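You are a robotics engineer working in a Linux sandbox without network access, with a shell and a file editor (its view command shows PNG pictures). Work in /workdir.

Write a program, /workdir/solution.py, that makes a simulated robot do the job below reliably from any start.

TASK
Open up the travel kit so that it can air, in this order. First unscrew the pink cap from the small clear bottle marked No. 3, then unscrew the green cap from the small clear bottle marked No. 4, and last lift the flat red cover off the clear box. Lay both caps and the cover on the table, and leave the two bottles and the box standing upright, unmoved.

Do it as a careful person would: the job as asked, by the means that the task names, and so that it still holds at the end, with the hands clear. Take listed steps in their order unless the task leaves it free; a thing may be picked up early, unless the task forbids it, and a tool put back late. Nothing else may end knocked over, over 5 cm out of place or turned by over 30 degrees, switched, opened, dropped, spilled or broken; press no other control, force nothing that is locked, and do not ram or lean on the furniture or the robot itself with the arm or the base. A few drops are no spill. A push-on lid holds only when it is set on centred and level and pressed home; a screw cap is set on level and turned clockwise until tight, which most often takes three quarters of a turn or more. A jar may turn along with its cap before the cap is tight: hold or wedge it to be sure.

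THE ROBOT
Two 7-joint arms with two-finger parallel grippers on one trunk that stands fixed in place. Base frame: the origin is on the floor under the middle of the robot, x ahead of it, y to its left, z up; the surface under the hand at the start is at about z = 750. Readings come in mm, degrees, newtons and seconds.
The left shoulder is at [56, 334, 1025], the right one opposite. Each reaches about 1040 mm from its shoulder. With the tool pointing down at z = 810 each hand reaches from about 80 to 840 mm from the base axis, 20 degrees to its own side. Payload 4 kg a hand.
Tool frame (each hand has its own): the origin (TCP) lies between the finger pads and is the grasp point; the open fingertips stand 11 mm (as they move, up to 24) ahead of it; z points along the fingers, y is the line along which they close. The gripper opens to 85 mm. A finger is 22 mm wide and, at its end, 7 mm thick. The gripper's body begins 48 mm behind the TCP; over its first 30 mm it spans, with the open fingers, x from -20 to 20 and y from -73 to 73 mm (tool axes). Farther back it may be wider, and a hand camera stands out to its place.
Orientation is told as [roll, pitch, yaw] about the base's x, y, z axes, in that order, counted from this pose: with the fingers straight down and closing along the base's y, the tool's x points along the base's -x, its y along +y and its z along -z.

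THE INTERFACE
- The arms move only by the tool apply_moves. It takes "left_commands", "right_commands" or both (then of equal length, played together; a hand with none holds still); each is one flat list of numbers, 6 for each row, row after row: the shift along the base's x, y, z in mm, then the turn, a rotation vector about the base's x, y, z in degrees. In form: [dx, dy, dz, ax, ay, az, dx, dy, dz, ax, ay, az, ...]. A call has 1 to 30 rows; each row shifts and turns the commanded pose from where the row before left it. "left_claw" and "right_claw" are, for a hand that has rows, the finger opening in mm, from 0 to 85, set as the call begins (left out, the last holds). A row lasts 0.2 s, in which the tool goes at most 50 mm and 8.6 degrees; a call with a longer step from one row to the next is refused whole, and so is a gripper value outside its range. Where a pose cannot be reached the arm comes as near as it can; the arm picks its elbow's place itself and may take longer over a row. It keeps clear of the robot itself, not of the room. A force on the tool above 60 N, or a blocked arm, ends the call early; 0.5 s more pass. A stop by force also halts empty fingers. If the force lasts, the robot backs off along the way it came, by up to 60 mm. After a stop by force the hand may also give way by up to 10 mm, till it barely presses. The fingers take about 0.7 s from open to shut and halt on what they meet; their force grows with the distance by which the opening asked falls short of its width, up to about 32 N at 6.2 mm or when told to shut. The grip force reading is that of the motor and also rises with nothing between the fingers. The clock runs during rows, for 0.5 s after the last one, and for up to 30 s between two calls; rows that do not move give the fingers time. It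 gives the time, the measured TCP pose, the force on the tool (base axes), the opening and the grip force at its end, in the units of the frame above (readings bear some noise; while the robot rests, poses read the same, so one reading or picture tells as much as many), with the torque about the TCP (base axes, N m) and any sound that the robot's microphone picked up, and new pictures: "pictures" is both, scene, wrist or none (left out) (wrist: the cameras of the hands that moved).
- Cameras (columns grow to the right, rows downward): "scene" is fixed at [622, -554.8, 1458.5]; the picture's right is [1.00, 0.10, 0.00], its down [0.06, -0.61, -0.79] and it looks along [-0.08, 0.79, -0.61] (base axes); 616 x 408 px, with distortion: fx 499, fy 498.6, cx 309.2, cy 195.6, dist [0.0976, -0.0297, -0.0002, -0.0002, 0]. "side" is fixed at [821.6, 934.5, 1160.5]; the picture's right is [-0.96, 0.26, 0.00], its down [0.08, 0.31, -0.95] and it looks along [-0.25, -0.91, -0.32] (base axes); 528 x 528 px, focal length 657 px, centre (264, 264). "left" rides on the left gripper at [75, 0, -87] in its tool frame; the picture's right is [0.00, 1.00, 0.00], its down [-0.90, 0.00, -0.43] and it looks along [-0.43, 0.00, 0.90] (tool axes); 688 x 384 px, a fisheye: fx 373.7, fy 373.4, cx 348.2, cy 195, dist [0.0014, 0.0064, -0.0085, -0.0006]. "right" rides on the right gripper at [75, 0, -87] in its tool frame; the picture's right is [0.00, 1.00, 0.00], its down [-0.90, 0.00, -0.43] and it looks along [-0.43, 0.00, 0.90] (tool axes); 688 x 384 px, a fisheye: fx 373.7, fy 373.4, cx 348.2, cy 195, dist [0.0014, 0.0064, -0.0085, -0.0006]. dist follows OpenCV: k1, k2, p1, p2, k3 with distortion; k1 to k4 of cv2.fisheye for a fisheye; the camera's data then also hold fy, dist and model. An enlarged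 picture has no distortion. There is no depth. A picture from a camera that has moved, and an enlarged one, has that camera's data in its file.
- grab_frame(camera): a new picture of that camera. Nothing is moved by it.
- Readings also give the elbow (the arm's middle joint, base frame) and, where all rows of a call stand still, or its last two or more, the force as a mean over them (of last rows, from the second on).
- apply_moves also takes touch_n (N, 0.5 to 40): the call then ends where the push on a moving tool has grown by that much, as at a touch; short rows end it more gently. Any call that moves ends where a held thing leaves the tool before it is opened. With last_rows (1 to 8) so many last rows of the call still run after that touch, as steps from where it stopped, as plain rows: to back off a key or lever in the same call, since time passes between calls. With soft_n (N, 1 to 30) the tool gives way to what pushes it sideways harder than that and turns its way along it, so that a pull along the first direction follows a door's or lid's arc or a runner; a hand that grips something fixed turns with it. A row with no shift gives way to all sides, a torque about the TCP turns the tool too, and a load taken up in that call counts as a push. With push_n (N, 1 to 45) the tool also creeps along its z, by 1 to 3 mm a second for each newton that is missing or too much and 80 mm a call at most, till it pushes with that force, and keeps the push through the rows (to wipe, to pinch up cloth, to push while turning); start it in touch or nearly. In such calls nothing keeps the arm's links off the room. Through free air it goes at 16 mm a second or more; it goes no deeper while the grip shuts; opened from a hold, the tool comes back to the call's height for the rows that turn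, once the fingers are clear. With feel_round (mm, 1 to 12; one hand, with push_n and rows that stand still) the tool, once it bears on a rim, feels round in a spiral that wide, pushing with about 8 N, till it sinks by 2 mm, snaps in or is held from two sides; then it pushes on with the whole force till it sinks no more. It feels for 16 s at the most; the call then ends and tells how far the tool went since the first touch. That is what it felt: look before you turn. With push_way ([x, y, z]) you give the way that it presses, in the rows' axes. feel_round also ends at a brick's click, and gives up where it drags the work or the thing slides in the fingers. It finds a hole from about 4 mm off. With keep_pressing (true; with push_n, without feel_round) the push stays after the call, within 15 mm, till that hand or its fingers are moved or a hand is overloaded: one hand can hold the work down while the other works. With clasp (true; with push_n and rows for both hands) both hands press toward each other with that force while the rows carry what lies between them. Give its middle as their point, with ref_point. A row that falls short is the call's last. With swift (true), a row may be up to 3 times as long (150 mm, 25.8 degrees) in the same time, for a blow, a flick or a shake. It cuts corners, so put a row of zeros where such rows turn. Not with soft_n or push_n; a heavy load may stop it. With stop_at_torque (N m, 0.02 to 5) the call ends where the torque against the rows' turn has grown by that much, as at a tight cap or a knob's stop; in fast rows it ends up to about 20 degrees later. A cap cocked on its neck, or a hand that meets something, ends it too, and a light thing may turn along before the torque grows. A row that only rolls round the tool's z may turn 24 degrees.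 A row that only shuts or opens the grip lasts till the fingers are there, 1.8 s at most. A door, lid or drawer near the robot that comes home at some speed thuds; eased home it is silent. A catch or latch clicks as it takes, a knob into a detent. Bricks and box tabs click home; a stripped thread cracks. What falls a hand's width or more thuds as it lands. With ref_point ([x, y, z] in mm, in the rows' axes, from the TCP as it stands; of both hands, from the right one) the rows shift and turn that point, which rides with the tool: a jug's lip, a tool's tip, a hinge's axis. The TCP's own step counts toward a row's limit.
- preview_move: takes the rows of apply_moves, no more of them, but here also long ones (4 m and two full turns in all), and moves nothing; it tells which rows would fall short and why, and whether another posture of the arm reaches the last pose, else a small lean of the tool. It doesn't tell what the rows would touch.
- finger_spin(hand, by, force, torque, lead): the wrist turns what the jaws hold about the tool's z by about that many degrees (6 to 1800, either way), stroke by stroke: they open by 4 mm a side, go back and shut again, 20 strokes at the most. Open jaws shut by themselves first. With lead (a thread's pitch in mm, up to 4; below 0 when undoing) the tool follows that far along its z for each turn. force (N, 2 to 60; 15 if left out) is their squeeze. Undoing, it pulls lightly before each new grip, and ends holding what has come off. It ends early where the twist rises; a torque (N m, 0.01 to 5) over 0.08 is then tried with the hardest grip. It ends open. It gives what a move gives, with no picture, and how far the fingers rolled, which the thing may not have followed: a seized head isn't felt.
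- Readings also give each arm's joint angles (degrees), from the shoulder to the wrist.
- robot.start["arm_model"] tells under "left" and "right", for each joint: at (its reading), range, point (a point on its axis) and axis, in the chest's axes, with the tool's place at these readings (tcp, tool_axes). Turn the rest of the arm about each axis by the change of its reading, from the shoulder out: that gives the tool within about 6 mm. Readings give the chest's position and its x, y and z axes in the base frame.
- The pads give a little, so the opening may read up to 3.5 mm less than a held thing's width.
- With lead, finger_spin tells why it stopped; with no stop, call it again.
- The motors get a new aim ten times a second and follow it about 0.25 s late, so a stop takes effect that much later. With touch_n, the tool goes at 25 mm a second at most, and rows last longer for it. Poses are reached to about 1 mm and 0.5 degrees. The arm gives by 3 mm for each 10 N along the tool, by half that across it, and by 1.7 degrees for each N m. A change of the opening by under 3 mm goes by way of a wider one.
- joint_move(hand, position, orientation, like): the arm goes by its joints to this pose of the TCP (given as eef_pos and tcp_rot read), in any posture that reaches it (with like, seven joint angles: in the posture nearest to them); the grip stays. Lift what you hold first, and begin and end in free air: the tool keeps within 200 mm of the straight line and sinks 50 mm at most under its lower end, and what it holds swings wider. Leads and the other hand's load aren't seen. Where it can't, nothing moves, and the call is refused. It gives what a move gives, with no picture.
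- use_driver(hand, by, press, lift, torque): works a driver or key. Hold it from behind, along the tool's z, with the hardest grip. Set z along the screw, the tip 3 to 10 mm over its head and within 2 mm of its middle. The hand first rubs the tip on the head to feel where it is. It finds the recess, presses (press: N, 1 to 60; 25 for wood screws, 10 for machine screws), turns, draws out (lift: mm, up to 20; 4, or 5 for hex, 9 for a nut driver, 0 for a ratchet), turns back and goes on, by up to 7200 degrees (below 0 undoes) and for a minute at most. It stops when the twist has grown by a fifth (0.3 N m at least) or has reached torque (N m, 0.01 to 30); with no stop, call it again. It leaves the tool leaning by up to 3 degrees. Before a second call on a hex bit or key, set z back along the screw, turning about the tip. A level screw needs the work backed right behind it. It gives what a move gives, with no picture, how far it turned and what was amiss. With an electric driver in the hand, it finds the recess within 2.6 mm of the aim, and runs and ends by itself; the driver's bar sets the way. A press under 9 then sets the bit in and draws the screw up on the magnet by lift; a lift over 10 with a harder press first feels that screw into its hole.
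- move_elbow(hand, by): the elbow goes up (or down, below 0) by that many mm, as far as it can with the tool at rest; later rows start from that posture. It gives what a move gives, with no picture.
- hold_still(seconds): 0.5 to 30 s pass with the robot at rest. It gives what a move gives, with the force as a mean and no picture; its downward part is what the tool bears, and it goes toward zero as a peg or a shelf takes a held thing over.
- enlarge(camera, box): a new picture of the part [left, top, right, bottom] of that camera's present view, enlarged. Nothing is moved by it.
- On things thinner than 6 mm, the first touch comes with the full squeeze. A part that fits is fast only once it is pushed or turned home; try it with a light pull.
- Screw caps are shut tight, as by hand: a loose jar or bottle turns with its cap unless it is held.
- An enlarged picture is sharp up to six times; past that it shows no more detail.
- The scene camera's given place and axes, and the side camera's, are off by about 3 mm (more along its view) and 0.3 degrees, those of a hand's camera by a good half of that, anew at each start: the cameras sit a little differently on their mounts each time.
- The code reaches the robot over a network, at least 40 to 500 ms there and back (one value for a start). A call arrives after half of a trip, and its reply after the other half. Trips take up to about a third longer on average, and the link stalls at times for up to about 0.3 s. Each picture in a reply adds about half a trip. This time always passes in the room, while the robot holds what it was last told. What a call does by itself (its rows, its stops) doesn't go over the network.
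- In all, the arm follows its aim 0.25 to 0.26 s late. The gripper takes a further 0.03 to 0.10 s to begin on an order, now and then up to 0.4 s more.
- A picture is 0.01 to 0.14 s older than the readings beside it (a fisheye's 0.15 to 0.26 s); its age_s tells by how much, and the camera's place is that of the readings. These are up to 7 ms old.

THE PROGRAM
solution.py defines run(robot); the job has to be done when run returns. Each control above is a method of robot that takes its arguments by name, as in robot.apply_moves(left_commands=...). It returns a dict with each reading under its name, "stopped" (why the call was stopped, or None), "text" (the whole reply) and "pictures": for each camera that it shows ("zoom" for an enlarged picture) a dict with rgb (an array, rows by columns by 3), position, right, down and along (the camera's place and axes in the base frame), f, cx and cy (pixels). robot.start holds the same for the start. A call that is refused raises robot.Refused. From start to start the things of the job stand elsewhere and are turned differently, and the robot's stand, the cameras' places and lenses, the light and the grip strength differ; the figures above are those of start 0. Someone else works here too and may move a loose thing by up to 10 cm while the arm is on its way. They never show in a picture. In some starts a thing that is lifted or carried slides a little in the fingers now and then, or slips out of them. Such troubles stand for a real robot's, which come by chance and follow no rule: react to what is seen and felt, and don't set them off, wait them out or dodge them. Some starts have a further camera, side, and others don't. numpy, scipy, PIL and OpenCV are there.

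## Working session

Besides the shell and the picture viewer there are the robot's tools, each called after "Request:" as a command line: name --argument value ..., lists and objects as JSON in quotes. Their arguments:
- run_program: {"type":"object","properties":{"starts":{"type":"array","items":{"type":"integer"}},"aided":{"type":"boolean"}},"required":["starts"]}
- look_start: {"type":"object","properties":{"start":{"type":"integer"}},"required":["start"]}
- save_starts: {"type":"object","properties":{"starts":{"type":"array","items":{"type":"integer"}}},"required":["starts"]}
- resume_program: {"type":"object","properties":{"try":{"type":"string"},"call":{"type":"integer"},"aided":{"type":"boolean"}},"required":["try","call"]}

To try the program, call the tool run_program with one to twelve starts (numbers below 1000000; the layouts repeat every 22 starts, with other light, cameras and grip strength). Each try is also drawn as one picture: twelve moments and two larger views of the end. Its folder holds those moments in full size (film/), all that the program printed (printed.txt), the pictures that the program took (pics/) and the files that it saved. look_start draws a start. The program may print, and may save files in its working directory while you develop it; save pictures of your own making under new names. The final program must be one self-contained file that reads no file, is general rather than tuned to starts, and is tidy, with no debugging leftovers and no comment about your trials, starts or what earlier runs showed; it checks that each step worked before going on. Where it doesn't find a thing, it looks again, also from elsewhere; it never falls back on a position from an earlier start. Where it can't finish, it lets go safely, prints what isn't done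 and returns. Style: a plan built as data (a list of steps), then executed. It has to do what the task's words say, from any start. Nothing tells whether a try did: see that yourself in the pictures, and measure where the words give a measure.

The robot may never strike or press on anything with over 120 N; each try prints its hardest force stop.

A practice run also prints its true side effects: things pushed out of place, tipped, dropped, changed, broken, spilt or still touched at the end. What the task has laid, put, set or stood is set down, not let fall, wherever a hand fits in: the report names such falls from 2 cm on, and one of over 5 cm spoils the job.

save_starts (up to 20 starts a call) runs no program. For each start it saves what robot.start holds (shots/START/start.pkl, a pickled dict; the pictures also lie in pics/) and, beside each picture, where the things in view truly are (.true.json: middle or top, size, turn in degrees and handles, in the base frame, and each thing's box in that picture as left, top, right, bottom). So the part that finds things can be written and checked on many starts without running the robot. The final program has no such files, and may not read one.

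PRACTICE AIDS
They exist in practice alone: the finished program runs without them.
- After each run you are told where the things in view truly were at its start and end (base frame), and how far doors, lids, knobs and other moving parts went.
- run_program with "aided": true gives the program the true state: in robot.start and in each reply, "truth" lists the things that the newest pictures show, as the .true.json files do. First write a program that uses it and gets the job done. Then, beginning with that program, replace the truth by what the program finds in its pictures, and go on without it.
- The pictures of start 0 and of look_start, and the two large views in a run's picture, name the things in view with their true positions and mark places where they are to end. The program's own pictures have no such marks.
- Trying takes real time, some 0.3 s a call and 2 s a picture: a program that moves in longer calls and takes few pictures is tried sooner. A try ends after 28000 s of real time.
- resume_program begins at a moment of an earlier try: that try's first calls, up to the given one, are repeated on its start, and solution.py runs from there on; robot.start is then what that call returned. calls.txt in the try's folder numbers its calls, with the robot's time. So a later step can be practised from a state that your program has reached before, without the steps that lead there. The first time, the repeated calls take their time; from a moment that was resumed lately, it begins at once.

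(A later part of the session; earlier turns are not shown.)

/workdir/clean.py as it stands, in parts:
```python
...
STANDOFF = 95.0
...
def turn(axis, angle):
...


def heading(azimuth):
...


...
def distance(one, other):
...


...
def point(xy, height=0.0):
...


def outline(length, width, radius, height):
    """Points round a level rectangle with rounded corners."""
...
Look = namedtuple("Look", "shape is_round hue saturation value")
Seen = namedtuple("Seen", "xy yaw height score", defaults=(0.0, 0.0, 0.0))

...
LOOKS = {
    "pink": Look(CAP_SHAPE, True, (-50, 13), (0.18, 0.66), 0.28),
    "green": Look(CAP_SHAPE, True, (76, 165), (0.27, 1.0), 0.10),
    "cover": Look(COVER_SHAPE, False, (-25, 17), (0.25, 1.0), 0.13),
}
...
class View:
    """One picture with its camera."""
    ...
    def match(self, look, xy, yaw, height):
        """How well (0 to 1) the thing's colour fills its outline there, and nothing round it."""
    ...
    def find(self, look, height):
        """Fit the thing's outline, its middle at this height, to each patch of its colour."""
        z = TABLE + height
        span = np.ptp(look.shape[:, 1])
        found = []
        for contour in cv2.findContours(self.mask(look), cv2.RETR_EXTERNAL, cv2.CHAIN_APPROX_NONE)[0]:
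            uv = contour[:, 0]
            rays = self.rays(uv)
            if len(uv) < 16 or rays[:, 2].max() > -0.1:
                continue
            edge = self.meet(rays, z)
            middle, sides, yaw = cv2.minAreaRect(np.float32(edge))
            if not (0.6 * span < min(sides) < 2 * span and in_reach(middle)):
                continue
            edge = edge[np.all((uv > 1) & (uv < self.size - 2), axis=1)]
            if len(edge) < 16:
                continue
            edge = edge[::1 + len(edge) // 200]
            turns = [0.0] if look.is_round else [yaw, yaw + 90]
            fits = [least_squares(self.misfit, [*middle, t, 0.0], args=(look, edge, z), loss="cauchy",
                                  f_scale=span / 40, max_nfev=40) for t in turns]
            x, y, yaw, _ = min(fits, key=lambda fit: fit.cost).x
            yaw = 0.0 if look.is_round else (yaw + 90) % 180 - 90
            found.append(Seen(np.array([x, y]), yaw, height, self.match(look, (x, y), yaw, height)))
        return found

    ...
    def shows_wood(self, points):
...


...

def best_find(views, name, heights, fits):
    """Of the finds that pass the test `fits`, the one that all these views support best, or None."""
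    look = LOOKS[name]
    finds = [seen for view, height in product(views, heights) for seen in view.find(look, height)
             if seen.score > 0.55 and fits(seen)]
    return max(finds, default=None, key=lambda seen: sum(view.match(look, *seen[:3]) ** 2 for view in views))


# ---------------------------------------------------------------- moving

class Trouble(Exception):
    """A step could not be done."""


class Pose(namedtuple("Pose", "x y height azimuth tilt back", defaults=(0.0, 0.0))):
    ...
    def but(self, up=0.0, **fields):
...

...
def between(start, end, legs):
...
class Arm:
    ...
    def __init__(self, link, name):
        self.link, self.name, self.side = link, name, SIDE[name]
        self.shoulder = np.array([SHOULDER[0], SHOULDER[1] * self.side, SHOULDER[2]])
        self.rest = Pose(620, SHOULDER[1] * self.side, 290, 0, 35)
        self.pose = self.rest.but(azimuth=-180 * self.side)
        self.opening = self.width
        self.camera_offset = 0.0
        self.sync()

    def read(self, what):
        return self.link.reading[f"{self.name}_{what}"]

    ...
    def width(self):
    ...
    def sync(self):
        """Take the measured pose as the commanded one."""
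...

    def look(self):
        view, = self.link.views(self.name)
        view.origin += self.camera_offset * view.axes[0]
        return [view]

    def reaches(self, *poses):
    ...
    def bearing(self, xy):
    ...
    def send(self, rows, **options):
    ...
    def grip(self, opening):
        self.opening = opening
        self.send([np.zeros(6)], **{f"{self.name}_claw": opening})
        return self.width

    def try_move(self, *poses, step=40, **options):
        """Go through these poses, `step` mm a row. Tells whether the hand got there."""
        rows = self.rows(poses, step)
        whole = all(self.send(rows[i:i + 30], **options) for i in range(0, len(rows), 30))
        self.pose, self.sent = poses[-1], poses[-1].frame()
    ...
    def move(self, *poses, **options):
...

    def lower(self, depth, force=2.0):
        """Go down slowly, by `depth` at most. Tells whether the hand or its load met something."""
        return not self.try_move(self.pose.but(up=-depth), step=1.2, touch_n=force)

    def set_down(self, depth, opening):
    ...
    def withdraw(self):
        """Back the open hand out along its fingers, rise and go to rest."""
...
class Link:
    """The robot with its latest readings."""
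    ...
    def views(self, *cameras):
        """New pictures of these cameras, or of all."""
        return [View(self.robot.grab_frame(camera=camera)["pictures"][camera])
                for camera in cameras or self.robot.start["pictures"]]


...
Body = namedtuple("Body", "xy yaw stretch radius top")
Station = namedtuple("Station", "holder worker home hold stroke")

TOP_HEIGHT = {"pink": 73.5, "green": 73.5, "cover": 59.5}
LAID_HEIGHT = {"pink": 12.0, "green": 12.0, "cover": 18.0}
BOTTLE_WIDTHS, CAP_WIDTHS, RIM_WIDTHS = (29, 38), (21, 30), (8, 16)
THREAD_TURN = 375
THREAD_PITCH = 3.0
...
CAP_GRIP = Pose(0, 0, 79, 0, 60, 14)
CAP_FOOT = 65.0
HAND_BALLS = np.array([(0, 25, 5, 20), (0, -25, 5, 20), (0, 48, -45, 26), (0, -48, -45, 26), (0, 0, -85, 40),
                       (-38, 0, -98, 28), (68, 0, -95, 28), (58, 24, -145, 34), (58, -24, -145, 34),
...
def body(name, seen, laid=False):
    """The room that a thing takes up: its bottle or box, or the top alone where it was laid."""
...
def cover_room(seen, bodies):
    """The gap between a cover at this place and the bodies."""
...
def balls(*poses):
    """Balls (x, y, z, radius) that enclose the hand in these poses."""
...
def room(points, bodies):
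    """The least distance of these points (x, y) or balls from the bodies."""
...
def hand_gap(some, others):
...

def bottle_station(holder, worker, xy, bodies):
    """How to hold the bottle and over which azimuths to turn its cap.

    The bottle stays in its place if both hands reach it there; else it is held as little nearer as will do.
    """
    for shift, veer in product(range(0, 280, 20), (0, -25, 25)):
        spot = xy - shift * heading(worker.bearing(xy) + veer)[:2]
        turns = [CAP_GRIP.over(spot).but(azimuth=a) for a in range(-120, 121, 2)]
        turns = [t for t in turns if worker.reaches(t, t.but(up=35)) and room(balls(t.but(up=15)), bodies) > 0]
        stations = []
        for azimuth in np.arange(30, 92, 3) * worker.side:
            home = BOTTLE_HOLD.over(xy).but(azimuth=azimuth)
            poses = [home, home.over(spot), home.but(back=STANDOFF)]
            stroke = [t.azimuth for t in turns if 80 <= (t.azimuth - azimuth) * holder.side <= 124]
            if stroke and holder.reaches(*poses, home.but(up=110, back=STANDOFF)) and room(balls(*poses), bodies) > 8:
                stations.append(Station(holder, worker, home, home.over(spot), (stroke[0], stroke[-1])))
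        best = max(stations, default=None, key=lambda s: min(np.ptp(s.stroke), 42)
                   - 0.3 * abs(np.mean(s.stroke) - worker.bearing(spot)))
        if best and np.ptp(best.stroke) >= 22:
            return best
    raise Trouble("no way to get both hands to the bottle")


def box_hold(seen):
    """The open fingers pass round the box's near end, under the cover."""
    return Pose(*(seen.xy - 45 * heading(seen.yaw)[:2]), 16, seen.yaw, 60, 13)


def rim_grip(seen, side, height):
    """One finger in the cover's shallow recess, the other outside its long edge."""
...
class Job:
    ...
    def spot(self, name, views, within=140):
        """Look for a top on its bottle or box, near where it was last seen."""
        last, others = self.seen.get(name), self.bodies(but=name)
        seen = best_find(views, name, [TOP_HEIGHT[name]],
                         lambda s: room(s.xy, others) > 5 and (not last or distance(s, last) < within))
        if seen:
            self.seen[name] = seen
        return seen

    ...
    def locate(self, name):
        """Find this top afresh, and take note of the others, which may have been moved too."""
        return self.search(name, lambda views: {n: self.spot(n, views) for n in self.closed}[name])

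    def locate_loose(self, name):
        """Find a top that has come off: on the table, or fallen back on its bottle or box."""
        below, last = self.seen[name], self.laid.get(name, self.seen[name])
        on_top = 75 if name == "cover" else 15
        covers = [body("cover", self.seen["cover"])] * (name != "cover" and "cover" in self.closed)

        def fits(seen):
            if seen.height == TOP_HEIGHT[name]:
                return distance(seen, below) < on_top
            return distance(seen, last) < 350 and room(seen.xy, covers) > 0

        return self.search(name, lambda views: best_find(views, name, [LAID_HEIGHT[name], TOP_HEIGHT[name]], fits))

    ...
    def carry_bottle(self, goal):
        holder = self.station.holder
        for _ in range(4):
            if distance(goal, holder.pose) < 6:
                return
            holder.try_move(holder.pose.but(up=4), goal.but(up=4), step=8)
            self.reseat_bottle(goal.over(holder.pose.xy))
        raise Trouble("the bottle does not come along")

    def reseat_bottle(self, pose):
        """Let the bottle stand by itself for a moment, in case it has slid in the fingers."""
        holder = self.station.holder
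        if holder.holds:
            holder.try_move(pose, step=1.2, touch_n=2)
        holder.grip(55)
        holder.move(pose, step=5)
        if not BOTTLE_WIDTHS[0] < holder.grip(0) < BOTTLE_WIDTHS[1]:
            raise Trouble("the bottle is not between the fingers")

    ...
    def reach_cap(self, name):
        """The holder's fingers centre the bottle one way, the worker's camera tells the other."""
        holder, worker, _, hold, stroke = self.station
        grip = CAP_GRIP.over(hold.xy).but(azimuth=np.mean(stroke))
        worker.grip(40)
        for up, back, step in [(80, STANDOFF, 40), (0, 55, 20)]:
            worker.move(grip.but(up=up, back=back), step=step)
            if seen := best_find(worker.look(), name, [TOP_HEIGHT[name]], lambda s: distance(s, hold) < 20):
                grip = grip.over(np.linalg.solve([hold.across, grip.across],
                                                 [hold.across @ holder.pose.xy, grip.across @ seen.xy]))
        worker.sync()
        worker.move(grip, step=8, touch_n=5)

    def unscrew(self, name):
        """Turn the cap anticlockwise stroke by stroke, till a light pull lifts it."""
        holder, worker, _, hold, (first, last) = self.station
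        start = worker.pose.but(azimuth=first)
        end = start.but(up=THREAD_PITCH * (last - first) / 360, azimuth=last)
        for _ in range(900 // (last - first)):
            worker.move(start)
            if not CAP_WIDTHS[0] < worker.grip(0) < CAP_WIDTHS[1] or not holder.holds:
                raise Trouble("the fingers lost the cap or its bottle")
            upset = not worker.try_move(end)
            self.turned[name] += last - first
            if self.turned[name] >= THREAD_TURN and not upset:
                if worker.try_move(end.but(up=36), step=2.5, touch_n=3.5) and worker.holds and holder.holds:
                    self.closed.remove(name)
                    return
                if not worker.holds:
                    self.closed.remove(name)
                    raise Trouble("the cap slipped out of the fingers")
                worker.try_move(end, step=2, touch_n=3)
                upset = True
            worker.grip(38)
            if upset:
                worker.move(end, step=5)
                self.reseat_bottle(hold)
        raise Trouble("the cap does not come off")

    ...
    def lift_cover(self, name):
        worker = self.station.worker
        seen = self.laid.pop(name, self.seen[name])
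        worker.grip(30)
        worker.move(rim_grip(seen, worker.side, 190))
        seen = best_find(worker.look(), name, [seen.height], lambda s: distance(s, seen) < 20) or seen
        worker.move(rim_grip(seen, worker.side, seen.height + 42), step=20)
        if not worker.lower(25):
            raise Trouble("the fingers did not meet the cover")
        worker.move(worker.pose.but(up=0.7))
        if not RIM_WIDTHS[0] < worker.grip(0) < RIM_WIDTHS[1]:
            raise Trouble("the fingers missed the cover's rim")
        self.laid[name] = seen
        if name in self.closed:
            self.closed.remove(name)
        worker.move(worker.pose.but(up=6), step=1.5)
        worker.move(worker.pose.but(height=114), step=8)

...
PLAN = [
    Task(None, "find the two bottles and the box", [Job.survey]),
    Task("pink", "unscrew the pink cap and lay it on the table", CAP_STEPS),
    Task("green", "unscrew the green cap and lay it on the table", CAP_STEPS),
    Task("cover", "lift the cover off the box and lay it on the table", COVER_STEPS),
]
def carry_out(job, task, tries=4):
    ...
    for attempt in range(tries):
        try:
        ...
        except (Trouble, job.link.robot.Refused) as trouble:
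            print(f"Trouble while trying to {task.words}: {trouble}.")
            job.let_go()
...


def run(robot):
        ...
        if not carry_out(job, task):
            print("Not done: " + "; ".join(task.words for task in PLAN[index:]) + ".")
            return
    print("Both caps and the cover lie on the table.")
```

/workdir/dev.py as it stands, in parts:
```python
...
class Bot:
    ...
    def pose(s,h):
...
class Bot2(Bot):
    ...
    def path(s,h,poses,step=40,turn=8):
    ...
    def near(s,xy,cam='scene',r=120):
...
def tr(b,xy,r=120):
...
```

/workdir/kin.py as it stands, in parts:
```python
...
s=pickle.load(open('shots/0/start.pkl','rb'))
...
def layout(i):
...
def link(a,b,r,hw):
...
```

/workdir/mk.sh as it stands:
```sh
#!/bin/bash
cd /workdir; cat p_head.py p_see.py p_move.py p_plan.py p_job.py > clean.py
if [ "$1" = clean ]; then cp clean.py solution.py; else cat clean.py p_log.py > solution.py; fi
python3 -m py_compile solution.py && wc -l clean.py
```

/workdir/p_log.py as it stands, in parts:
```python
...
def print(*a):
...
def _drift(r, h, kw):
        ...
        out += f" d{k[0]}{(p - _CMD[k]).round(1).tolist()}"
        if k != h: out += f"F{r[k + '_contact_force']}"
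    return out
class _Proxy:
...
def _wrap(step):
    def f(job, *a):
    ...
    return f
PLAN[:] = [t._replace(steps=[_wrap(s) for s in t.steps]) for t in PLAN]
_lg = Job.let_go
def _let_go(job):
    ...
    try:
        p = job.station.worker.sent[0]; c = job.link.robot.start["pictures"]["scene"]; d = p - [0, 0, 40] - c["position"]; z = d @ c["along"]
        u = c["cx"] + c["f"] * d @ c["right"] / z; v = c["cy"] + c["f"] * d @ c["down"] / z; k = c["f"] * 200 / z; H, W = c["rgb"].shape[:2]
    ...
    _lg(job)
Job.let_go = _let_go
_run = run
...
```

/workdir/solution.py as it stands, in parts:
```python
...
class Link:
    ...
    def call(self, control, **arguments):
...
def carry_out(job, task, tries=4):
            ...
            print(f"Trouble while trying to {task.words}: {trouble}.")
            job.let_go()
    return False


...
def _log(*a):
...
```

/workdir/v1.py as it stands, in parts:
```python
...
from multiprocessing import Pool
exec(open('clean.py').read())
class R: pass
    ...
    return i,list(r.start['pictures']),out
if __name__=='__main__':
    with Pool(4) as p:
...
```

```bash
cd /workdir; ls runs/018_start19/pics | head -20; cat runs/018_start19/pics/001_scene.json | head -c 600; echo; cat > v2.py <<'P'
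import pickle,sys,json,glob,re,os
from multiprocessing import Pool
from PIL import Image
from kin import layout
exec(open('clean.py').read())
def load(f):
    d=json.load(open(f[:-4]+'.json')); d['rgb']=np.array(Image.open(f).convert('RGB')); return d
def one(d):
    i=int(d.split('start')[1]); b,p,g=layout(i%22); tr={'cover':b,'pink':p,'green':g}
    fs=sorted(glob.glob(d+'/pics/*.png')); fs=[f for f in fs if not os.path.basename(f).startswith('000')][:4]
    V={f.split('_')[-1][:-4]:View(load(f)) for f in fs}
    out=f'{i:3d}'
    for n in tr:
        out+=f' | {n}'
        for c in ('scene','side','left','right'):
            F=[s for s in V[c].find(LOOKS[n],TOP_HEIGHT[n]) if s.score>.55 and np.linalg.norm(s.xy-tr[n])<40]
            out+=' '+(f'{np.linalg.norm(F[0].xy-tr[n]):2.0f}/{F[0].score*100:2.0f}' if F else '  -  ')
    return out
if __name__=='__main__':
    with Pool(2) as p: print('\n'.join(p.map(one,sorted(glob.glob('runs/01[78]_*')))))
P
OMP_NUM_THREADS=1 python3 v2.py
```

```text
000_left.json
000_left.png
000_right.json
000_right.png
000_scene.json
000_scene.png
000_side.json
000_side.png
005_scene.json
005_scene.png
006_right.json
006_right.png
007_left.json
007_left.png
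008_side.json
008_side.png
009_scene.json
009_scene.png
010_right.json
010_right.png

 10 | cover  8/94  2/96   -     -   | pink  6/72  2/86  7/94  5/88 | green  7/74  2/66   -    4/88
 11 | cover  6/94  4/93   -     -   | pink   -    1/90  3/90   -   | green  4/74  4/81   -    1/83
 13 | cover  3/97  2/95  3/58  1/81 | pink  3/90  2/91  3/95   -   | green   -    3/72   -    2/79
 14 | cover  5/95  8/95  1/55  3/66 | pink  6/71  7/88  1/94   -   | green  5/75 15/58   -    1/82
 17 | cover  9/96  4/95   -     -   | pink  8/85  5/85  4/92  4/86 | green 12/63  2/85   -    1/85
  7 | cover 31/64 20/92  2/78   -   | pink  3/84 23/82  2/93   -   | green  7/61 33/78   -    2/84
  8 | cover   -    7/94   -     -   | pink 18/77  7/91  3/92   -   | green 12/78 10/75   -    3/87
  9 | cover  5/96  2/95  4/74  9/62 | pink  6/77  3/90  1/95   -   | green  4/77  4/76   -    4/89
 15 | cover  6/95  4/95   -    4/94 | pink  4/83  7/91  3/95   -   | green  4/71  2/85   -    3/88
 18 | cover  4/92  4/92   -     -   | pink  3/65  4/82  3/89  7/83 | green  4/69  1/84   -    2/83
 19 | cover  6/97  3/72  5/86   -   | pink 10/75  3/89  5/93   -   | green  4/68  6/74   -    1/87
 20 | cover   -   13/91  3/76   -   | pink  5/66  8/82  2/89   -   | green  3/72 21/69   -    4/83
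 21 | cover 14/94  3/90   -     -   | pink  9/77  4/80  1/91  1/86 | green  8/70  4/70   -    1/88
 22 | cover  6/97  1/96   -     -   | pink  1/88  1/91  3/92   -   | green  5/73  1/84  4/84  3/82
 26 | cover  8/97  7/94   -     -   | pink  8/73  9/94  5/91   -   | green  7/78  5/79 10/78  7/87
 28 | cover  9/98  5/72   -     -   | pink 11/87  6/81  1/95   -   | green 12/76  4/83   -    2/84
 29 | cover  4/80 10/91  2/78   -   | pink  2/69  5/80  1/90   -   | green  4/72  7/63   -    3/86
 30 | cover  2/95  2/93   -    1/77 | pink  1/85  1/77  2/91   -   | green  1/74  1/76   -    2/85
 34 | cover  3/97  4/96  3/78  4/87 | pink  4/86  9/86  1/95   -   | green  5/66  3/84   -    1/87
 37 | cover 13/96  7/94   -    4/92 | pink 15/74 14/84  3/97   -   | green 10/71  7/84   -    3/83cat: runs/018_start19/pics/001_scene.json: No such file or directory
```

```bash
cd /workdir; mkdir -p old; cp p_*.py old/; python3 - <<'P'
import re
s=open('p_see.py').read()
i=s.index('def best_find')
s=s[:i]+'''def best_find(views, name, heights, fits):
    """Of the finds that pass the test `fits`, the one that all these views support best, or None.

    Its place is taken from the nearest camera that sees it.
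    """
    look = LOOKS[name]
    finds = [seen for view, height in product(views, heights) for seen in view.find(look, height)
             if seen.score > 0.55 and fits(seen)]
    if not finds:
        return None
    best = max(finds, key=lambda seen: sum(view.match(look, *seen[:3]) ** 2 for view in views))
    return min((seen for seen in finds if seen.height == best.height and distance(seen, best) < 40),
               key=lambda seen: seen.range / seen.score ** 2)
'''
s=s.replace('''Seen = namedtuple("Seen", "xy yaw height score", defaults=(0.0, 0.0, 0.0))''','''Seen = namedtuple("Seen", "xy yaw height score range", defaults=(0.0, 0.0, 0.0, 0.0))''')
s=s.replace('''            found.append(Seen(np.array([x, y]), yaw, height, self.match(look, (x, y), yaw, height)))''','''            found.append(Seen(np.array([x, y]), yaw, height, self.match(look, (x, y), yaw, height),
                              np.linalg.norm([x, y, z] - self.origin)))''')
open('p_see.py','w').write(s)

s=open('p_move.py').read()
s=s.replace('''    def look(self):
        view, = self.link.views(self.name)
        view.origin += self.camera_offset * view.axes[0]
        return [view]
''','''    def find(self, name, near, within, heights=()):
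        """Look for a top with this hand's camera, near where it was seen."""
        view, = self.link.views(self.name)
        view.origin += self.camera_offset * view.axes[0]
        return best_find([view], name, heights or [near.height], lambda seen: distance(seen, near) < within)
''')
s=s.replace('''        self.pose = self.rest
        for arm in self.link.arms if reply["stopped"] else [self]:
            arm.sync()
        if not reply["stopped"]:
            self.pose = self.rest
        return not reply["stopped"]
''','''        self.pose, self.sent = self.rest, (place, axes)
        for arm in self.link.arms if reply["stopped"] else [self]:
            arm.sync()
        return not reply["stopped"]
''') if False else s
open('p_move.py','w').write(s)

s=open('p_plan.py').read()
s=s.replace('''def bottle_station(holder, worker, xy, bodies):''','''def bottle_station(holder, worker, xy, bodies, azimuths):''')
s=s.replace('''        for azimuth in np.arange(30, 92, 3) * worker.side:''','''        for azimuth in azimuths:''')
s=s.replace('''LAID_HEIGHT = {"pink": 12.0, "green": 12.0, "cover": 18.0}
''','''LAID_HEIGHT = {"pink": 12.0, "green": 12.0, "cover": 18.0}
LEANING_HEIGHT = 40.0
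''')
s=s.replace('''CAP_FOOT = 65.0
''','''LAID_CAP_GRIP = CAP_GRIP.but(height=14)
''')
open('p_plan.py','w').write(s)
P
cat > p_job.py <<'P'


# ---------------------------------------------------------------- the job

LOOKOUTS = [(500, 170, 15), (680, 170, 45), (600, 480, 35)]


class Job:
    """The steps of the job, and what is known of its things."""

    def __init__(self, robot):
        self.link = Link(robot)
        self.arms = self.link.arms
        self.overview = [View(picture) for picture in robot.start["pictures"].values()]
        self.closed = ["cover", "pink", "green"]
        self.seen = {}
        self.laid = {}
        self.turned = {"pink": 0, "green": 0}
        self.undone = []
        self.station = self.worker = None

    # Finding things

    def bodies(self, but=None):
        return ([body(name, seen) for name, seen in self.seen.items() if name != but]
                + [body(name, seen, laid=True) for name, seen in self.laid.items() if name != but])

    def bare_share(self, xy, shape):
        """The share of this shape on the table that was last seen as bare table top."""
        points = shape + point(xy)
        return np.any([view.shows_wood(points) for view in self.overview], axis=0).mean()

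    def spot(self, name, views):
        """Look for a top on its bottle or box, near where it was last seen."""
        last, others = self.seen.get(name), self.bodies(but=name)
        seen = best_find(views, name, [TOP_HEIGHT[name]],
                         lambda s: room(s.xy, others) > 5 and (not last or distance(s, last) < 160))
        if seen:
            self.seen[name] = seen
        return seen

    def search(self, name, finder):
        """Apply `finder` to all cameras, taking the free hands elsewhere for as long as it finds nothing."""
        self.overview = self.link.views()
        if found := finder(self.overview):
            return found
        for (x, y, tilt), arm in product(LOOKOUTS, self.arms):
            if not arm.holds:
                arm.try_move(arm.rest.but(x=x, y=y * arm.side, tilt=tilt))
                found = finder(self.link.views())
                arm.withdraw()
                if found:
                    return found
        raise Trouble(f"{TOP_WORDS[name]} is nowhere to be seen")

    def survey(self, _):
        for arm in self.arms:
            arm.withdraw()
        views = self.overview + self.link.views()
        for name in self.closed:
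            if not self.spot(name, views):
                self.search(name, lambda more: self.spot(name, more))

    def locate(self, name):
        """Find this top afresh, and take note of the others, which may have been moved too."""
        return self.search(name, lambda views: {n: self.spot(n, views) for n in self.closed}[name])

    def locate_loose(self, name):
        """Find a top that has come off: on the table, or fallen back on its bottle or box."""
        below, last = self.seen[name], self.laid.get(name, self.seen[name])
        covers = [body("cover", self.seen["cover"])] if "cover" in self.closed else []

        def fits(seen):
            if seen.height == TOP_HEIGHT[name]:
                return distance(seen, below) < (90 if name == "cover" else 15)
            return distance(seen, last) < 350 and room(seen.xy, covers) > 0

        heights = [LAID_HEIGHT[name], TOP_HEIGHT[name]]
        self.laid[name] = self.search(name, lambda views: best_find(views, name, heights, fits))
        return self.laid[name]

    def check_laid(self, name):
        seen = self.locate_loose(name)
        leans = name == "cover" and cover_room(seen, [body(name, self.seen[name])]) < 0
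        if seen.height != LAID_HEIGHT[name] or leans:
            raise Trouble(f"{TOP_WORDS[name]} does not lie on the table")

    # Holding a bottle or the box

    def take_hold(self, name, choose, approach):
        """Close the holder's fingers on a bottle or the box; `choose` gives the hands and the grip."""
        self.release()
        for _ in range(4):
            seen = self.locate(name)
            holder, self.worker, grip = choose(seen)
            if seen := holder.grasp(name, seen, grip, approach):
                self.seen[name] = seen
                self.station = Station(holder, holder.pose, holder.pose, None)
                return holder
            holder.withdraw()
        raise Trouble("the fingers get no firm hold")

    def hold_bottle(self, name):
        def choose(seen):
            holder, worker = self.arms if seen.xy[1] > 0 else self.arms[::-1]
            azimuths = np.arange(30, 92, 3) * worker.side
            home = bottle_station(holder, worker, seen.xy, self.bodies(but=name), azimuths).home
            return holder, worker, lambda now: home.over(now.xy)

        holder = self.take_hold(name, choose, BOTTLE_APPROACH)
        home = holder.pose
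        if seen := holder.find(name, self.seen[name], 10):
            holder.camera_offset += home.across @ (seen.xy - holder.read("eef_pos")[:2])
        self.station = bottle_station(holder, self.worker, home.xy, self.bodies(but=name), [home.azimuth])
        self.carry_bottle(self.station.hold)

    def carry_bottle(self, goal):
        holder = self.station.holder
        for _ in range(4):
            if distance(goal, holder.pose) < 6:
                return
            holder.try_move(holder.pose.but(up=4), goal.but(up=4), step=8)
            self.reseat_bottle(goal.over(holder.pose.xy))
        raise Trouble("the bottle does not come along")

    def reseat_bottle(self, pose):
        """Let the bottle stand by itself for a moment, in case it has slid in the fingers."""
        holder = self.station.holder
        if holder.holds:
            holder.try_move(pose, step=1.2, touch_n=2)
        holder.grip(55)
        holder.move(pose, step=5)
        if not holder.close(BOTTLE_APPROACH.widths):
            raise Trouble("the bottle is not between the fingers")

    def hold_box(self, name):
        def choose(seen):
            holder, worker = self.arms if seen.xy[1] < 0 else self.arms[::-1]
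            return holder, worker, box_hold

        self.take_hold(name, choose, BOX_APPROACH)

    def release(self, _=None):
        """Let go of the box or bottle, after taking it back to its place if it was brought nearer."""
        if self.station:
            holder, home, hold, _ = self.station
            try:
                if home != hold:
                    self.carry_bottle(home)
            except Trouble:
                self.undone.append("put the bottle back in its place")
            self.station = None
            holder.grip(85)
            holder.withdraw()

    def free_worker(self):
        """Set down whatever the working hand holds, and take it clear."""
        if self.worker:
            if self.worker.holds:
                self.worker.lower(self.worker.pose.height)
            self.worker.grip(40)
            self.worker.withdraw()

    # Caps

    def reach_cap(self, name):
        """The holder's fingers centre the bottle one way, the worker's camera tells the other."""
        worker, (holder, _, hold, stroke) = self.worker, self.station
        grip = CAP_GRIP.over(hold.xy).but(azimuth=np.mean(stroke))
        worker.grip(40)
        for up, back, step in [(80, STANDOFF, 40), (0, 55, 20)]:
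            worker.move(grip.but(up=up, back=back), step=step)
            if seen := worker.find(name, hold, 20, [TOP_HEIGHT[name]]):
                grip = grip.over(np.linalg.solve([hold.across, grip.across],
                                                 [hold.across @ holder.pose.xy, grip.across @ seen.xy]))
        worker.sync()
        worker.move(grip, step=8, touch_n=5)

    def unscrew(self, name):
        """Turn the cap anticlockwise stroke by stroke, till a light pull lifts it."""
        worker, (holder, _, hold, (first, last)) = self.worker, self.station
        start = worker.pose.but(azimuth=first)
        for _ in range(900 // (last - first)):
            worker.move(start)
            if not worker.close(CAP_WIDTHS) or not holder.holds:
                raise Trouble("the fingers lost the cap or its bottle")
            side_push = start.across @ worker.read("contact_force")[:2]
            start = start.over(start.xy + CENTRING * np.clip(side_push, -4, 4) * start.across)
            end = start.but(up=THREAD_PITCH * (last - first) / 360, azimuth=last)
            upset = not worker.try_move(end)
            self.turned[name] += last - first
            if self.turned[name] >= THREAD_TURN and not upset:
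                if self.pull_cap(name, end):
                    return
                upset = True
            worker.grip(38)
            if upset:
                worker.move(end, step=5)
                self.reseat_bottle(hold)
        raise Trouble("the cap does not come off")

    def pull_cap(self, name, grip):
        """Lift the cap and draw it back from the bottle, unless the thread still holds it."""
        worker = self.worker
        lifted = any(worker.try_move(grip.but(up=36), step=2.5, touch_n=3.5) for _ in range(2))
        if worker.holds and not (lifted and self.station.holder.holds):
            worker.try_move(grip, step=2, touch_n=3)
            return False
        self.closed.remove(name)
        if not worker.holds:
            raise Trouble("the cap slipped out of the fingers")
        worker.move(worker.pose.over(grip.xy - 55 * heading(grip.azimuth)[:2]), step=20)
        return True

    def pick_up_cap(self, name):
        """Take up a cap that has slipped from the fingers."""
        seen = self.locate_loose(name)
        if seen.height == TOP_HEIGHT[name]:
            del self.laid[name]
            self.closed.append(name)
            raise Trouble("the cap fell back on its bottle")
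        bodies = self.bodies(but=name) + [body(name, self.seen[name])]
        self.worker, grip = loose_cap_grip(self.arms, seen.xy, bodies)
        if not self.worker.grasp(name, seen, lambda now: grip.over(now.xy), LOOSE_CAP_APPROACH):
            raise Trouble("the fingers missed the cap")
        self.worker.move(self.worker.pose.but(up=17), step=8)

    def lay_cap(self, name):
        """Set the cap down on bare table, well clear of the other things and of the other hand."""
        worker, now = self.worker, self.worker.pose
        way_home = [self.station.hold.xy, self.station.home.xy] if self.station else [self.seen[name].xy] * 2
        own = [body(name, Seen(xy)) for xy in np.linspace(*way_home, 5)]
        others = self.bodies(but=name)
        other_hand = balls(*[arm.pose for arm in self.arms if arm is not worker])

        def merit(pose):
            way = balls(*between(now, pose.but(height=now.height), 4), pose, pose.but(back=STANDOFF))
            return (3 * min(room(way, others + own), hand_gap(way, other_hand), 20) + 2 * min(room(pose.xy, own), 55)
                    + 0.5 * min(room(pose.xy, others), 170) + 150 * self.bare_share(pose.xy, outline(60, 60, 30, 0))
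                    - 0.1 * distance(pose, now))

        places = [now.xy - far * heading(worker.bearing(now.xy) + veer)[:2]
                  for far, veer in product(range(0, 181, 30), range(-100, 101, 20))]
        poses = [LAID_CAP_GRIP.over(xy).but(azimuth=worker.bearing(xy) + veer)
                 for xy, veer in product(places, (0, -20, 20))]
        down = max(poses, key=lambda pose: merit(pose) if worker.reaches(pose) else -np.inf)
        self.laid[name] = Seen(down.xy)
        worker.move(down.but(height=now.height), down.but(up=17), step=20)
        worker.set_down(28, 50)
        worker.withdraw()

    # The cover

    def lift_cover(self, name):
        """Lift the cover by its rim: off the box, or from wherever it has slipped to."""
        worker, is_on = self.worker, name in self.closed
        seen = self.seen[name] if is_on else self.locate_loose(name)
        heights = [TOP_HEIGHT[name]] if is_on else [TOP_HEIGHT[name], LEANING_HEIGHT, LAID_HEIGHT[name]]
        worker.grip(30)
        worker.move(rim_grip(seen, worker.side, 190))
        seen = worker.find(name, seen, 60, heights)
        if not seen:
            raise Trouble("the cover is not where it was")
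        upper_side = -worker.side if seen.height == LEANING_HEIGHT else worker.side
        worker.move(rim_grip(seen, upper_side, 110), step=20)
        if not worker.lower(75):
            raise Trouble("the fingers did not meet the cover")
        worker.move(worker.pose.but(up=0.7))
        if not worker.close(RIM_WIDTHS):
            raise Trouble("the fingers missed the cover's rim")
        worker.move(worker.pose.but(up=6), step=1.5)
        self.laid[name] = seen
        if is_on:
            self.closed.remove(name)
        worker.move(worker.pose.but(height=max(worker.pose.height + 20, 114)), step=8)

    def lay_cover(self, name):
        """Set the cover down on bare table beside the box."""
        worker, box, seen = self.worker, self.seen[name], self.laid[name]
        axes = turn("z", box.yaw)
        edge = outline(220, 108, 30, 0) @ axes.T
        bodies = self.bodies(but=name) + [body(name, box)]

        def over(xy):
            return worker.pose.over(worker.pose.xy + xy - seen.xy)

        def merit(xy):
            return (3 * min(cover_room(seen._replace(xy=xy), bodies), room(balls(over(xy).but(height=48)), bodies), 25)
                    + 200 * self.bare_share(xy, edge) - 0.1 * np.linalg.norm(xy - seen.xy))

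        places = [box.xy + axes[:2, :2] @ [ahead, aside * worker.side]
                  for ahead, aside in product(range(0, 161, 20), range(130, 251, 20))]
        place = max(places, key=lambda xy: merit(xy) if worker.reaches(over(xy)) else -np.inf)
        self.laid[name] = seen._replace(xy=place)
        worker.move(over(place), over(place).but(height=63), step=20)
        worker.set_down(30, 30)
        worker.withdraw()


# ---------------------------------------------------------------- the plan

Task = namedtuple("Task", "thing words steps mending")

CAP_STEPS = [Job.hold_bottle, Job.reach_cap, Job.unscrew, Job.lay_cap, Job.release, Job.check_laid]
LOOSE_CAP_STEPS = [Job.release, Job.pick_up_cap, Job.lay_cap, Job.check_laid]
LOOSE_COVER_STEPS = [Job.lift_cover, Job.lay_cover, Job.check_laid, Job.release]
COVER_STEPS = [Job.hold_box, *LOOSE_COVER_STEPS]
PLAN = [
    Task(None, "find the two bottles and the box", [Job.survey], [Job.survey]),
    Task("pink", "unscrew the pink cap and lay it on the table", CAP_STEPS, LOOSE_CAP_STEPS),
    Task("green", "unscrew the green cap and lay it on the table", CAP_STEPS, LOOSE_CAP_STEPS),
    Task("cover", "lift the cover off the box and lay it on the table", COVER_STEPS, LOOSE_COVER_STEPS),
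]


def succeeds(job, task, steps):
    try:
        for step in steps:
            step(job, task.thing)
        return True
    except (Trouble, job.link.robot.Refused) as trouble:
        print(f"Trouble while trying to {task.words}: {trouble}.")
        job.free_worker()
        return False


def carry_out(job, task, tries=5):
    """Go through the task's steps. After trouble begin again, or mend it if the top is already off."""
    for _ in range(tries):
        if succeeds(job, task, task.steps if task.thing in job.closed else task.mending):
            return True
    job.release()
    return task.thing in job.laid and succeeds(job, task, [Job.check_laid])


def run(robot):
    job = Job(robot)
    for index, task in enumerate(PLAN):
        if not carry_out(job, task):
            job.undone += [task.words for task in PLAN[index:]]
            break
    print("Not done: " + "; ".join(job.undone) + "." if job.undone else "Both caps and the cover lie on the table.")
P
python3 - <<'P'
s=open('/workdir/p_plan.py').read()
s=s.replace('''Station = namedtuple("Station", "holder worker home hold stroke")
''','''Station = namedtuple("Station", "holder home hold stroke")
Approach = namedtuple("Approach", "backs opening closing widths")
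''')
s=s.replace('Station(holder, worker, home,','Station(holder, home,')
s=s.replace('''TOP_HEIGHT = {''','''TOP_WORDS = {"pink": "the pink cap", "green": "the green cap", "cover": "the cover"}
TOP_HEIGHT = {''')
s=s.replace('''BOTTLE_WIDTHS, CAP_WIDTHS, RIM_WIDTHS = (29, 38), (21, 30), (8, 16)
''','''CAP_WIDTHS, RIM_WIDTHS = (21, 30), (8, 18)
BOTTLE_APPROACH = Approach((STANDOFF, 50, 15), 75, 0, (29, 38))
BOX_APPROACH = Approach((STANDOFF + 15, 65), 85, 70, (74, 82))
LOOSE_CAP_APPROACH = Approach((STANDOFF, 55), 50, 0, (18, 34))
CENTRING = 0.4
''')
s=s.replace('''def box_hold(seen):''','''def loose_cap_grip(arms, xy, bodies):
    """The hand and the grip that take up a cap from the table with the most room to spare."""
    choices = []
    for arm, veer in product(arms, range(-60, 61, 10)):
        grip = LAID_CAP_GRIP.over(xy).but(up=2, azimuth=arm.bearing(xy) + veer)
        way = [grip, grip.but(back=STANDOFF), grip.but(up=110, back=STANDOFF)]
        gap = room(balls(*way), bodies)
        if gap > 3 and arm.reaches(*way) and np.linalg.norm(xy - arm.shoulder[:2]) > 520:
            choices.append((min(gap, 25) - 0.1 * abs(veer), arm, grip))
    if not choices:
        raise Trouble("no way to get a hand to the cap")
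    return max(choices, key=lambda choice: choice[0])[1:]


def box_hold(seen):''')
open('/workdir/p_plan.py','w').write(s)
s=open('/workdir/p_move.py').read()
s=s.replace('''        self.send([np.zeros(6)], **{f"{self.name}_claw": opening})
        return self.width
''','''        self.send([np.zeros(6)], **{f"{self.name}_claw": opening})

    def close(self, widths, opening=0):
        """Shut the fingers. Tells whether they hold something of the right width."""
        self.grip(opening)
        return widths[0] < self.width < widths[1]
''')
s=s.replace('''    def lower(self, depth, force=2.0):''','''    def grasp(self, name, seen, grip, approach):
        """Close in on the pose grip(seen), looking at each stop, and grip. Gives the top's place, or None.

        The look from above tells the distance best; the low looks only mend the aim sideways.
        """
        far, *near = approach.backs
        self.grip(approach.opening)
        for up, back, step in [(110, far, 40), (0, far, 25), *[(0, back, 10) for back in near]]:
            guard = {} if back == far else {"touch_n": 4}
            there = self.try_move(grip(seen).but(up=up, back=back), step=step, **guard)
            now = there and self.find(name, seen, 45 if up else 15)
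            if not now:
                return None
            across = self.pose.across
            seen = now if up else now._replace(xy=seen.xy + across * (across @ (now.xy - seen.xy)))
        self.sync()
        if self.try_move(grip(seen), step=5, touch_n=4) and self.close(approach.widths, approach.closing):
            return seen
        self.grip(approach.opening)
        return None

    def lower(self, depth, force=2.0):''')
open('/workdir/p_move.py','w').write(s)
s=open('/workdir/p_log.py').read()
s=s.replace('PLAN[:] = [t._replace(steps=[_wrap(s) for s in t.steps]) for t in PLAN]','PLAN[:] = [t._replace(steps=[_wrap(s) for s in t.steps], mending=[_wrap(s) for s in t.mending]) for t in PLAN]')
s=s.replace('_lg = Job.let_go','_lg = Job.free_worker').replace('Job.let_go = _let_go','Job.free_worker = _let_go').replace('job.station.worker.sent','job.worker.sent')
open('/workdir/p_log.py','w').write(s)
P
./mk.sh; python3 -m pyflakes clean.py 2>/dev/null; grep -n "\.look()\|BOTTLE_WIDTHS\|CAP_FOOT" clean.py
```

```text
838 clean.py
```

```bash
cd /workdir; python3 - <<'P'
s=open('p_job.py').read()
s=s.replace('''            if distance(goal, holder.pose) < 6:
                return
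''','''            if distance(goal, holder.pose) < 6:
                return
            if not holder.holds:
                break
''')
s=s.replace('''            self.worker.withdraw()

    # Caps''','''            self.worker.withdraw()

    def let_go(self):
        self.release()
        for arm in self.arms:
            arm.withdraw()

    # Caps''')
s=s.replace('''    job.release()
    return task''','''    job.let_go()
    return task''')
s=s.replace("[body(name, self.seen[name])]) < 0","[body(name, self.seen[name])]) < -10")
open('p_job.py','w').write(s)
P
cat > p_dropcover.py <<'P'

# ---- dev: drop the cover on purpose, once
_OFF = {0: 20, 1: 40, 2: 55, 3: 70, 4: 85, 5: 100, 6: 62, 7: 48, 8: 78, 9: 92, 10: 30, 11: 115}
import os, re as _re
_N = int(_re.search(r"start(\d+)", os.getcwd()).group(1)) if _re.search(r"start(\d+)", os.getcwd()) else 0
_done = []
def _drop(job, name):
    if _done: return Job.lay_cover(job, name)
    _done.append(1); w = job.worker; off = _OFF[_N % 12]; _log("DROP at", off, os.getcwd())
    d = np.array([0.15, w.side])
    w.try_move(w.pose.over(w.pose.xy + d * (off - 10)), step=20)
    w.opening = 40
    w.try_move(w.pose.over(w.pose.xy + d * 20).but(up=10), step=10, **{w.name + "_claw": 40})
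    job.link.call("hold_still", seconds=1.0)
    raise Trouble("dropped on purpose")
_drop.__name__ = "lay_cover"
def _sub(steps): return [_wrap(_drop) if s is Job.lay_cover else _wrap(s) for s in steps]
PLAN[:] = [PLAN[0], PLAN[3]._replace(steps=_sub(COVER_STEPS), mending=_sub(LOOSE_COVER_STEPS))]
P
./mk.sh; cat p_dropcover.py >> solution.py
```

```text
845 clean.py
```

Request:
run_program --starts '[1,2,3,4,5]' --aided true

```text
start 1: the program ran to its end; ended at 177 s after 114 calls; force stops 0; side effects: none; picture: runs/021_start1/film.png
truly, at the start (base frame, mm): travel bottle middle [790.0, 151.0, 790.0], turned -90.0 degrees; travel bottle middle [730.0, -319.0, 790.0], turned -90.0 degrees; travel box middle [470.0, -99.0, 780.0], turned 0.0 degrees; lid middle [470.0, -99.0, 809.0], turned 0.0 degrees; travel bottle cap middle [790.0, 151.0, 823.0], turned -90.0 degrees; travel bottle cap middle [730.0, -319.0, 823.0], turned -90.0 degrees
truly, at the end (base frame, mm): travel bottle middle [790.0, 151.0, 790.0], turned -90.0 degrees; travel bottle middle [730.0, -319.0, 790.0], turned -90.0 degrees; travel box middle [470.0, -100.0, 780.0], turned 0.0 degrees; travel bottle cap middle [730.0, -319.0, 823.0], turned -90.0 degrees; lid middle [488.0, -199.0, 768.0], turned -7.0 degrees; travel bottle cap middle [790.0, 151.0, 823.0], turned -90.0 degrees; microfibre cloth middle [743.0, -592.0, 753.0], its own corners [[654.0, -510.0, 753.0], [660.0, -676.0, 753.0], [827.0, -672.0, 753.0], [821.0, -506.0, 753.0]], 100% lying open; lens case cap middle [915.0, -525.0, 783.0], turned -90.0 degrees; lens case middle [915.0, -525.0, 768.0], turned -90.0 degrees
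Trouble while trying to lift the cover off the box and lay it on the table: dropped on purpose.
Trouble while trying to lift the cover off the box and lay it on the table: the fingers missed the cover's rim.
Trouble while trying to lift the cover off the box and lay it on the table: the fingers missed the cover's rim.
Trouble while trying to lift the cover off the box and lay it on the table: the fingers missed the cover's rim.
Trouble while trying to lift the cover off the box and lay it on the table: the right hand fell short: stopped in row 1 (right hand): the held thing left the tool; the commanded pose is now the measured one.
Trouble while trying to lift the cover off the box and lay it on the table: the cover does not lie on the table.
Not done: lift the cover off the box and lay it on the table.

start 2: the program ran to its end; ended at 195 s after 150 calls; force stops 0; side effects: none; picture: runs/021_start2/film.png
truly, at the start (base frame, mm): travel bottle middle [790.0, 159.0, 790.0], turned -90.0 degrees; travel bottle middle [730.0, -311.0, 790.0], turned -90.0 degrees; travel box middle [470.0, -91.0, 780.0], turned 0.0 degrees; lid middle [470.0, -91.0, 809.0], turned 0.0 degrees; travel bottle cap middle [730.0, -311.0, 823.0], turned -90.0 degrees
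truly, at the end (base frame, mm): travel bottle middle [790.0, 159.0, 790.0], turned -90.0 degrees; travel bottle middle [730.0, -311.0, 790.0], turned -90.0 degrees; travel box middle [471.0, -89.0, 780.0], turned -1.0 degrees; travel bottle cap middle [730.0, -311.0, 823.0], turned -90.0 degrees; travel bottle cap middle [790.0, 159.0, 823.0], turned -90.0 degrees; lid middle [491.0, -161.0, 789.0], turned 8.0 degrees; microfibre cloth middle [743.0, -542.0, 753.0], its own corners [[654.0, -460.0, 753.0], [660.0, -626.0, 753.0], [827.0, -622.0, 753.0], [821.0, -456.0, 753.0]], 100% lying open; lens case cap middle [915.0, -475.0, 783.0], turned -90.0 degrees; lens case middle [915.0, -475.0, 768.0], turned -90.0 degrees
Trouble while trying to lift the cover off the box and lay it on the table: dropped on purpose.
Trouble while trying to lift the cover off the box and lay it on the table: the fingers missed the cover's rim.
Trouble while trying to lift the cover off the box and lay it on the table: the fingers missed the cover's rim.
Trouble while trying to lift the cover off the box and lay it on the table: the fingers missed the cover's rim.
Trouble while trying to lift the cover off the box and lay it on the table: the fingers missed the cover's rim.
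Trouble while trying to lift the cover off the box and lay it on the table: the cover does not lie on the table.
Not done: lift the cover off the box and lay it on the table.

start 3: the program ran to its end; ended at 206 s after 150 calls; force stops 0; side effects: none; picture: runs/021_start3/film.png
truly, at the start (base frame, mm): travel bottle middle [790.0, 242.0, 790.0], turned -90.0 degrees; travel bottle middle [730.0, -228.0, 790.0], turned -90.0 degrees; travel box middle [470.0, -8.0, 780.0], turned 0.0 degrees; travel bottle cap middle [730.0, -228.0, 823.0], turned -90.0 degrees; lid middle [470.0, -8.0, 809.0], turned 0.0 degrees
truly, at the end (base frame, mm): travel bottle middle [790.0, 242.0, 790.0], turned -90.0 degrees; travel bottle middle [730.0, -228.0, 790.0], turned -90.0 degrees; travel box middle [472.0, -10.0, 780.0], turned 1.0 degrees; travel bottle cap middle [730.0, -228.0, 823.0], turned -90.0 degrees; travel bottle cap middle [790.0, 242.0, 823.0], turned -90.0 degrees; lid middle [490.0, -85.0, 789.0], turned 8.0 degrees; microfibre cloth middle [743.0, -592.0, 753.0], its own corners [[654.0, -510.0, 753.0], [660.0, -676.0, 753.0], [827.0, -672.0, 753.0], [821.0, -506.0, 753.0]], 100% lying open; lens case cap middle [915.0, -525.0, 783.0], turned -90.0 degrees; lens case middle [915.0, -525.0, 768.0], turned -90.0 degrees
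Trouble while trying to lift the cover off the box and lay it on the table: dropped on purpose.
Trouble while trying to lift the cover off the box and lay it on the table: the fingers missed the cover's rim.
Trouble while trying to lift the cover off the box and lay it on the table: the fingers missed the cover's rim.
Trouble while trying to lift the cover off the box and lay it on the table: the fingers missed the cover's rim.
Trouble while trying to lift the cover off the box and lay it on the table: the fingers missed the cover's rim.
Trouble while trying to lift the cover off the box and lay it on the table: the cover does not lie on the table.
Not done: lift the cover off the box and lay it on the table.

start 4: the program ran to its end; ended at 214 s after 114 calls; force stops 0; side effects: none; picture: runs/021_start4/film.png
truly, at the start (base frame, mm): travel bottle middle [790.0, 355.0, 790.0], turned -90.0 degrees; travel bottle middle [730.0, -115.0, 790.0], turned -90.0 degrees; travel box middle [470.0, 105.0, 780.0], turned 0.0 degrees; lid middle [470.0, 105.0, 809.0], turned 0.0 degrees; travel bottle cap middle [790.0, 355.0, 823.0], turned -90.0 degrees; travel bottle cap middle [730.0, -115.0, 823.0], turned -90.0 degrees
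truly, at the end (base frame, mm): travel bottle middle [790.0, 355.0, 790.0], turned -90.0 degrees; travel bottle middle [730.0, -115.0, 790.0], turned -90.0 degrees; travel box middle [471.0, 103.0, 780.0], turned 1.0 degrees; travel bottle cap middle [790.0, 355.0, 823.0], turned -90.0 degrees; lid middle [483.0, 184.0, 788.0], turned -4.0 degrees; travel bottle cap middle [730.0, -115.0, 823.0], turned -90.0 degrees; microfibre cloth middle [743.0, -492.0, 753.0], its own corners [[654.0, -410.0, 753.0], [660.0, -576.0, 753.0], [827.0, -572.0, 753.0], [821.0, -406.0, 753.0]], 100% lying open; lens case cap middle [915.0, -425.0, 783.0], turned -90.0 degrees; lens case middle [915.0, -425.0, 768.0], turned -90.0 degrees
Trouble while trying to lift the cover off the box and lay it on the table: dropped on purpose.
Trouble while trying to lift the cover off the box and lay it on the table: the fingers missed the cover's rim.
Trouble while trying to lift the cover off the box and lay it on the table: the fingers missed the cover's rim.
Trouble while trying to lift the cover off the box and lay it on the table: the fingers missed the cover's rim.
Trouble while trying to lift the cover off the box and lay it on the table: the fingers missed the cover's rim.
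Trouble while trying to lift the cover off the box and lay it on the table: the cover does not lie on the table.
Not done: lift the cover off the box and lay it on the table.

start 5: the program ran to its end; ended at 124 s after 64 calls; force stops 0; side effects: none; picture: runs/021_start5/film.png
truly, at the start (base frame, mm): travel bottle middle [790.0, 263.0, 790.0], turned -90.0 degrees; travel bottle middle [730.0, -207.0, 790.0], turned -90.0 degrees; travel box middle [470.0, 13.0, 780.0], turned 0.0 degrees; lid middle [470.0, 13.0, 809.0], turned 0.0 degrees; travel bottle cap middle [730.0, -207.0, 823.0], turned -90.0 degrees
truly, at the end (base frame, mm): travel bottle middle [790.0, 263.0, 790.0], turned -90.0 degrees; travel bottle middle [730.0, -207.0, 790.0], turned -90.0 degrees; travel box middle [470.0, 13.0, 780.0], turned 0.0 degrees; travel bottle cap middle [730.0, -207.0, 823.0], turned -90.0 degrees; travel bottle cap middle [790.0, 263.0, 823.0], turned -90.0 degrees; lid middle [492.0, 204.0, 768.0], turned -1.0 degrees; microfibre cloth middle [743.0, -492.0, 753.0], its own corners [[654.0, -410.0, 753.0], [660.0, -576.0, 753.0], [827.0, -572.0, 753.0], [821.0, -406.0, 753.0]], 100% lying open; lens case cap middle [915.0, -425.0, 783.0], turned -90.0 degrees; lens case middle [915.0, -425.0, 768.0], turned -90.0 degrees
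Trouble while trying to lift the cover off the box and lay it on the table: dropped on purpose.
Both caps and the cover lie on the table.
```

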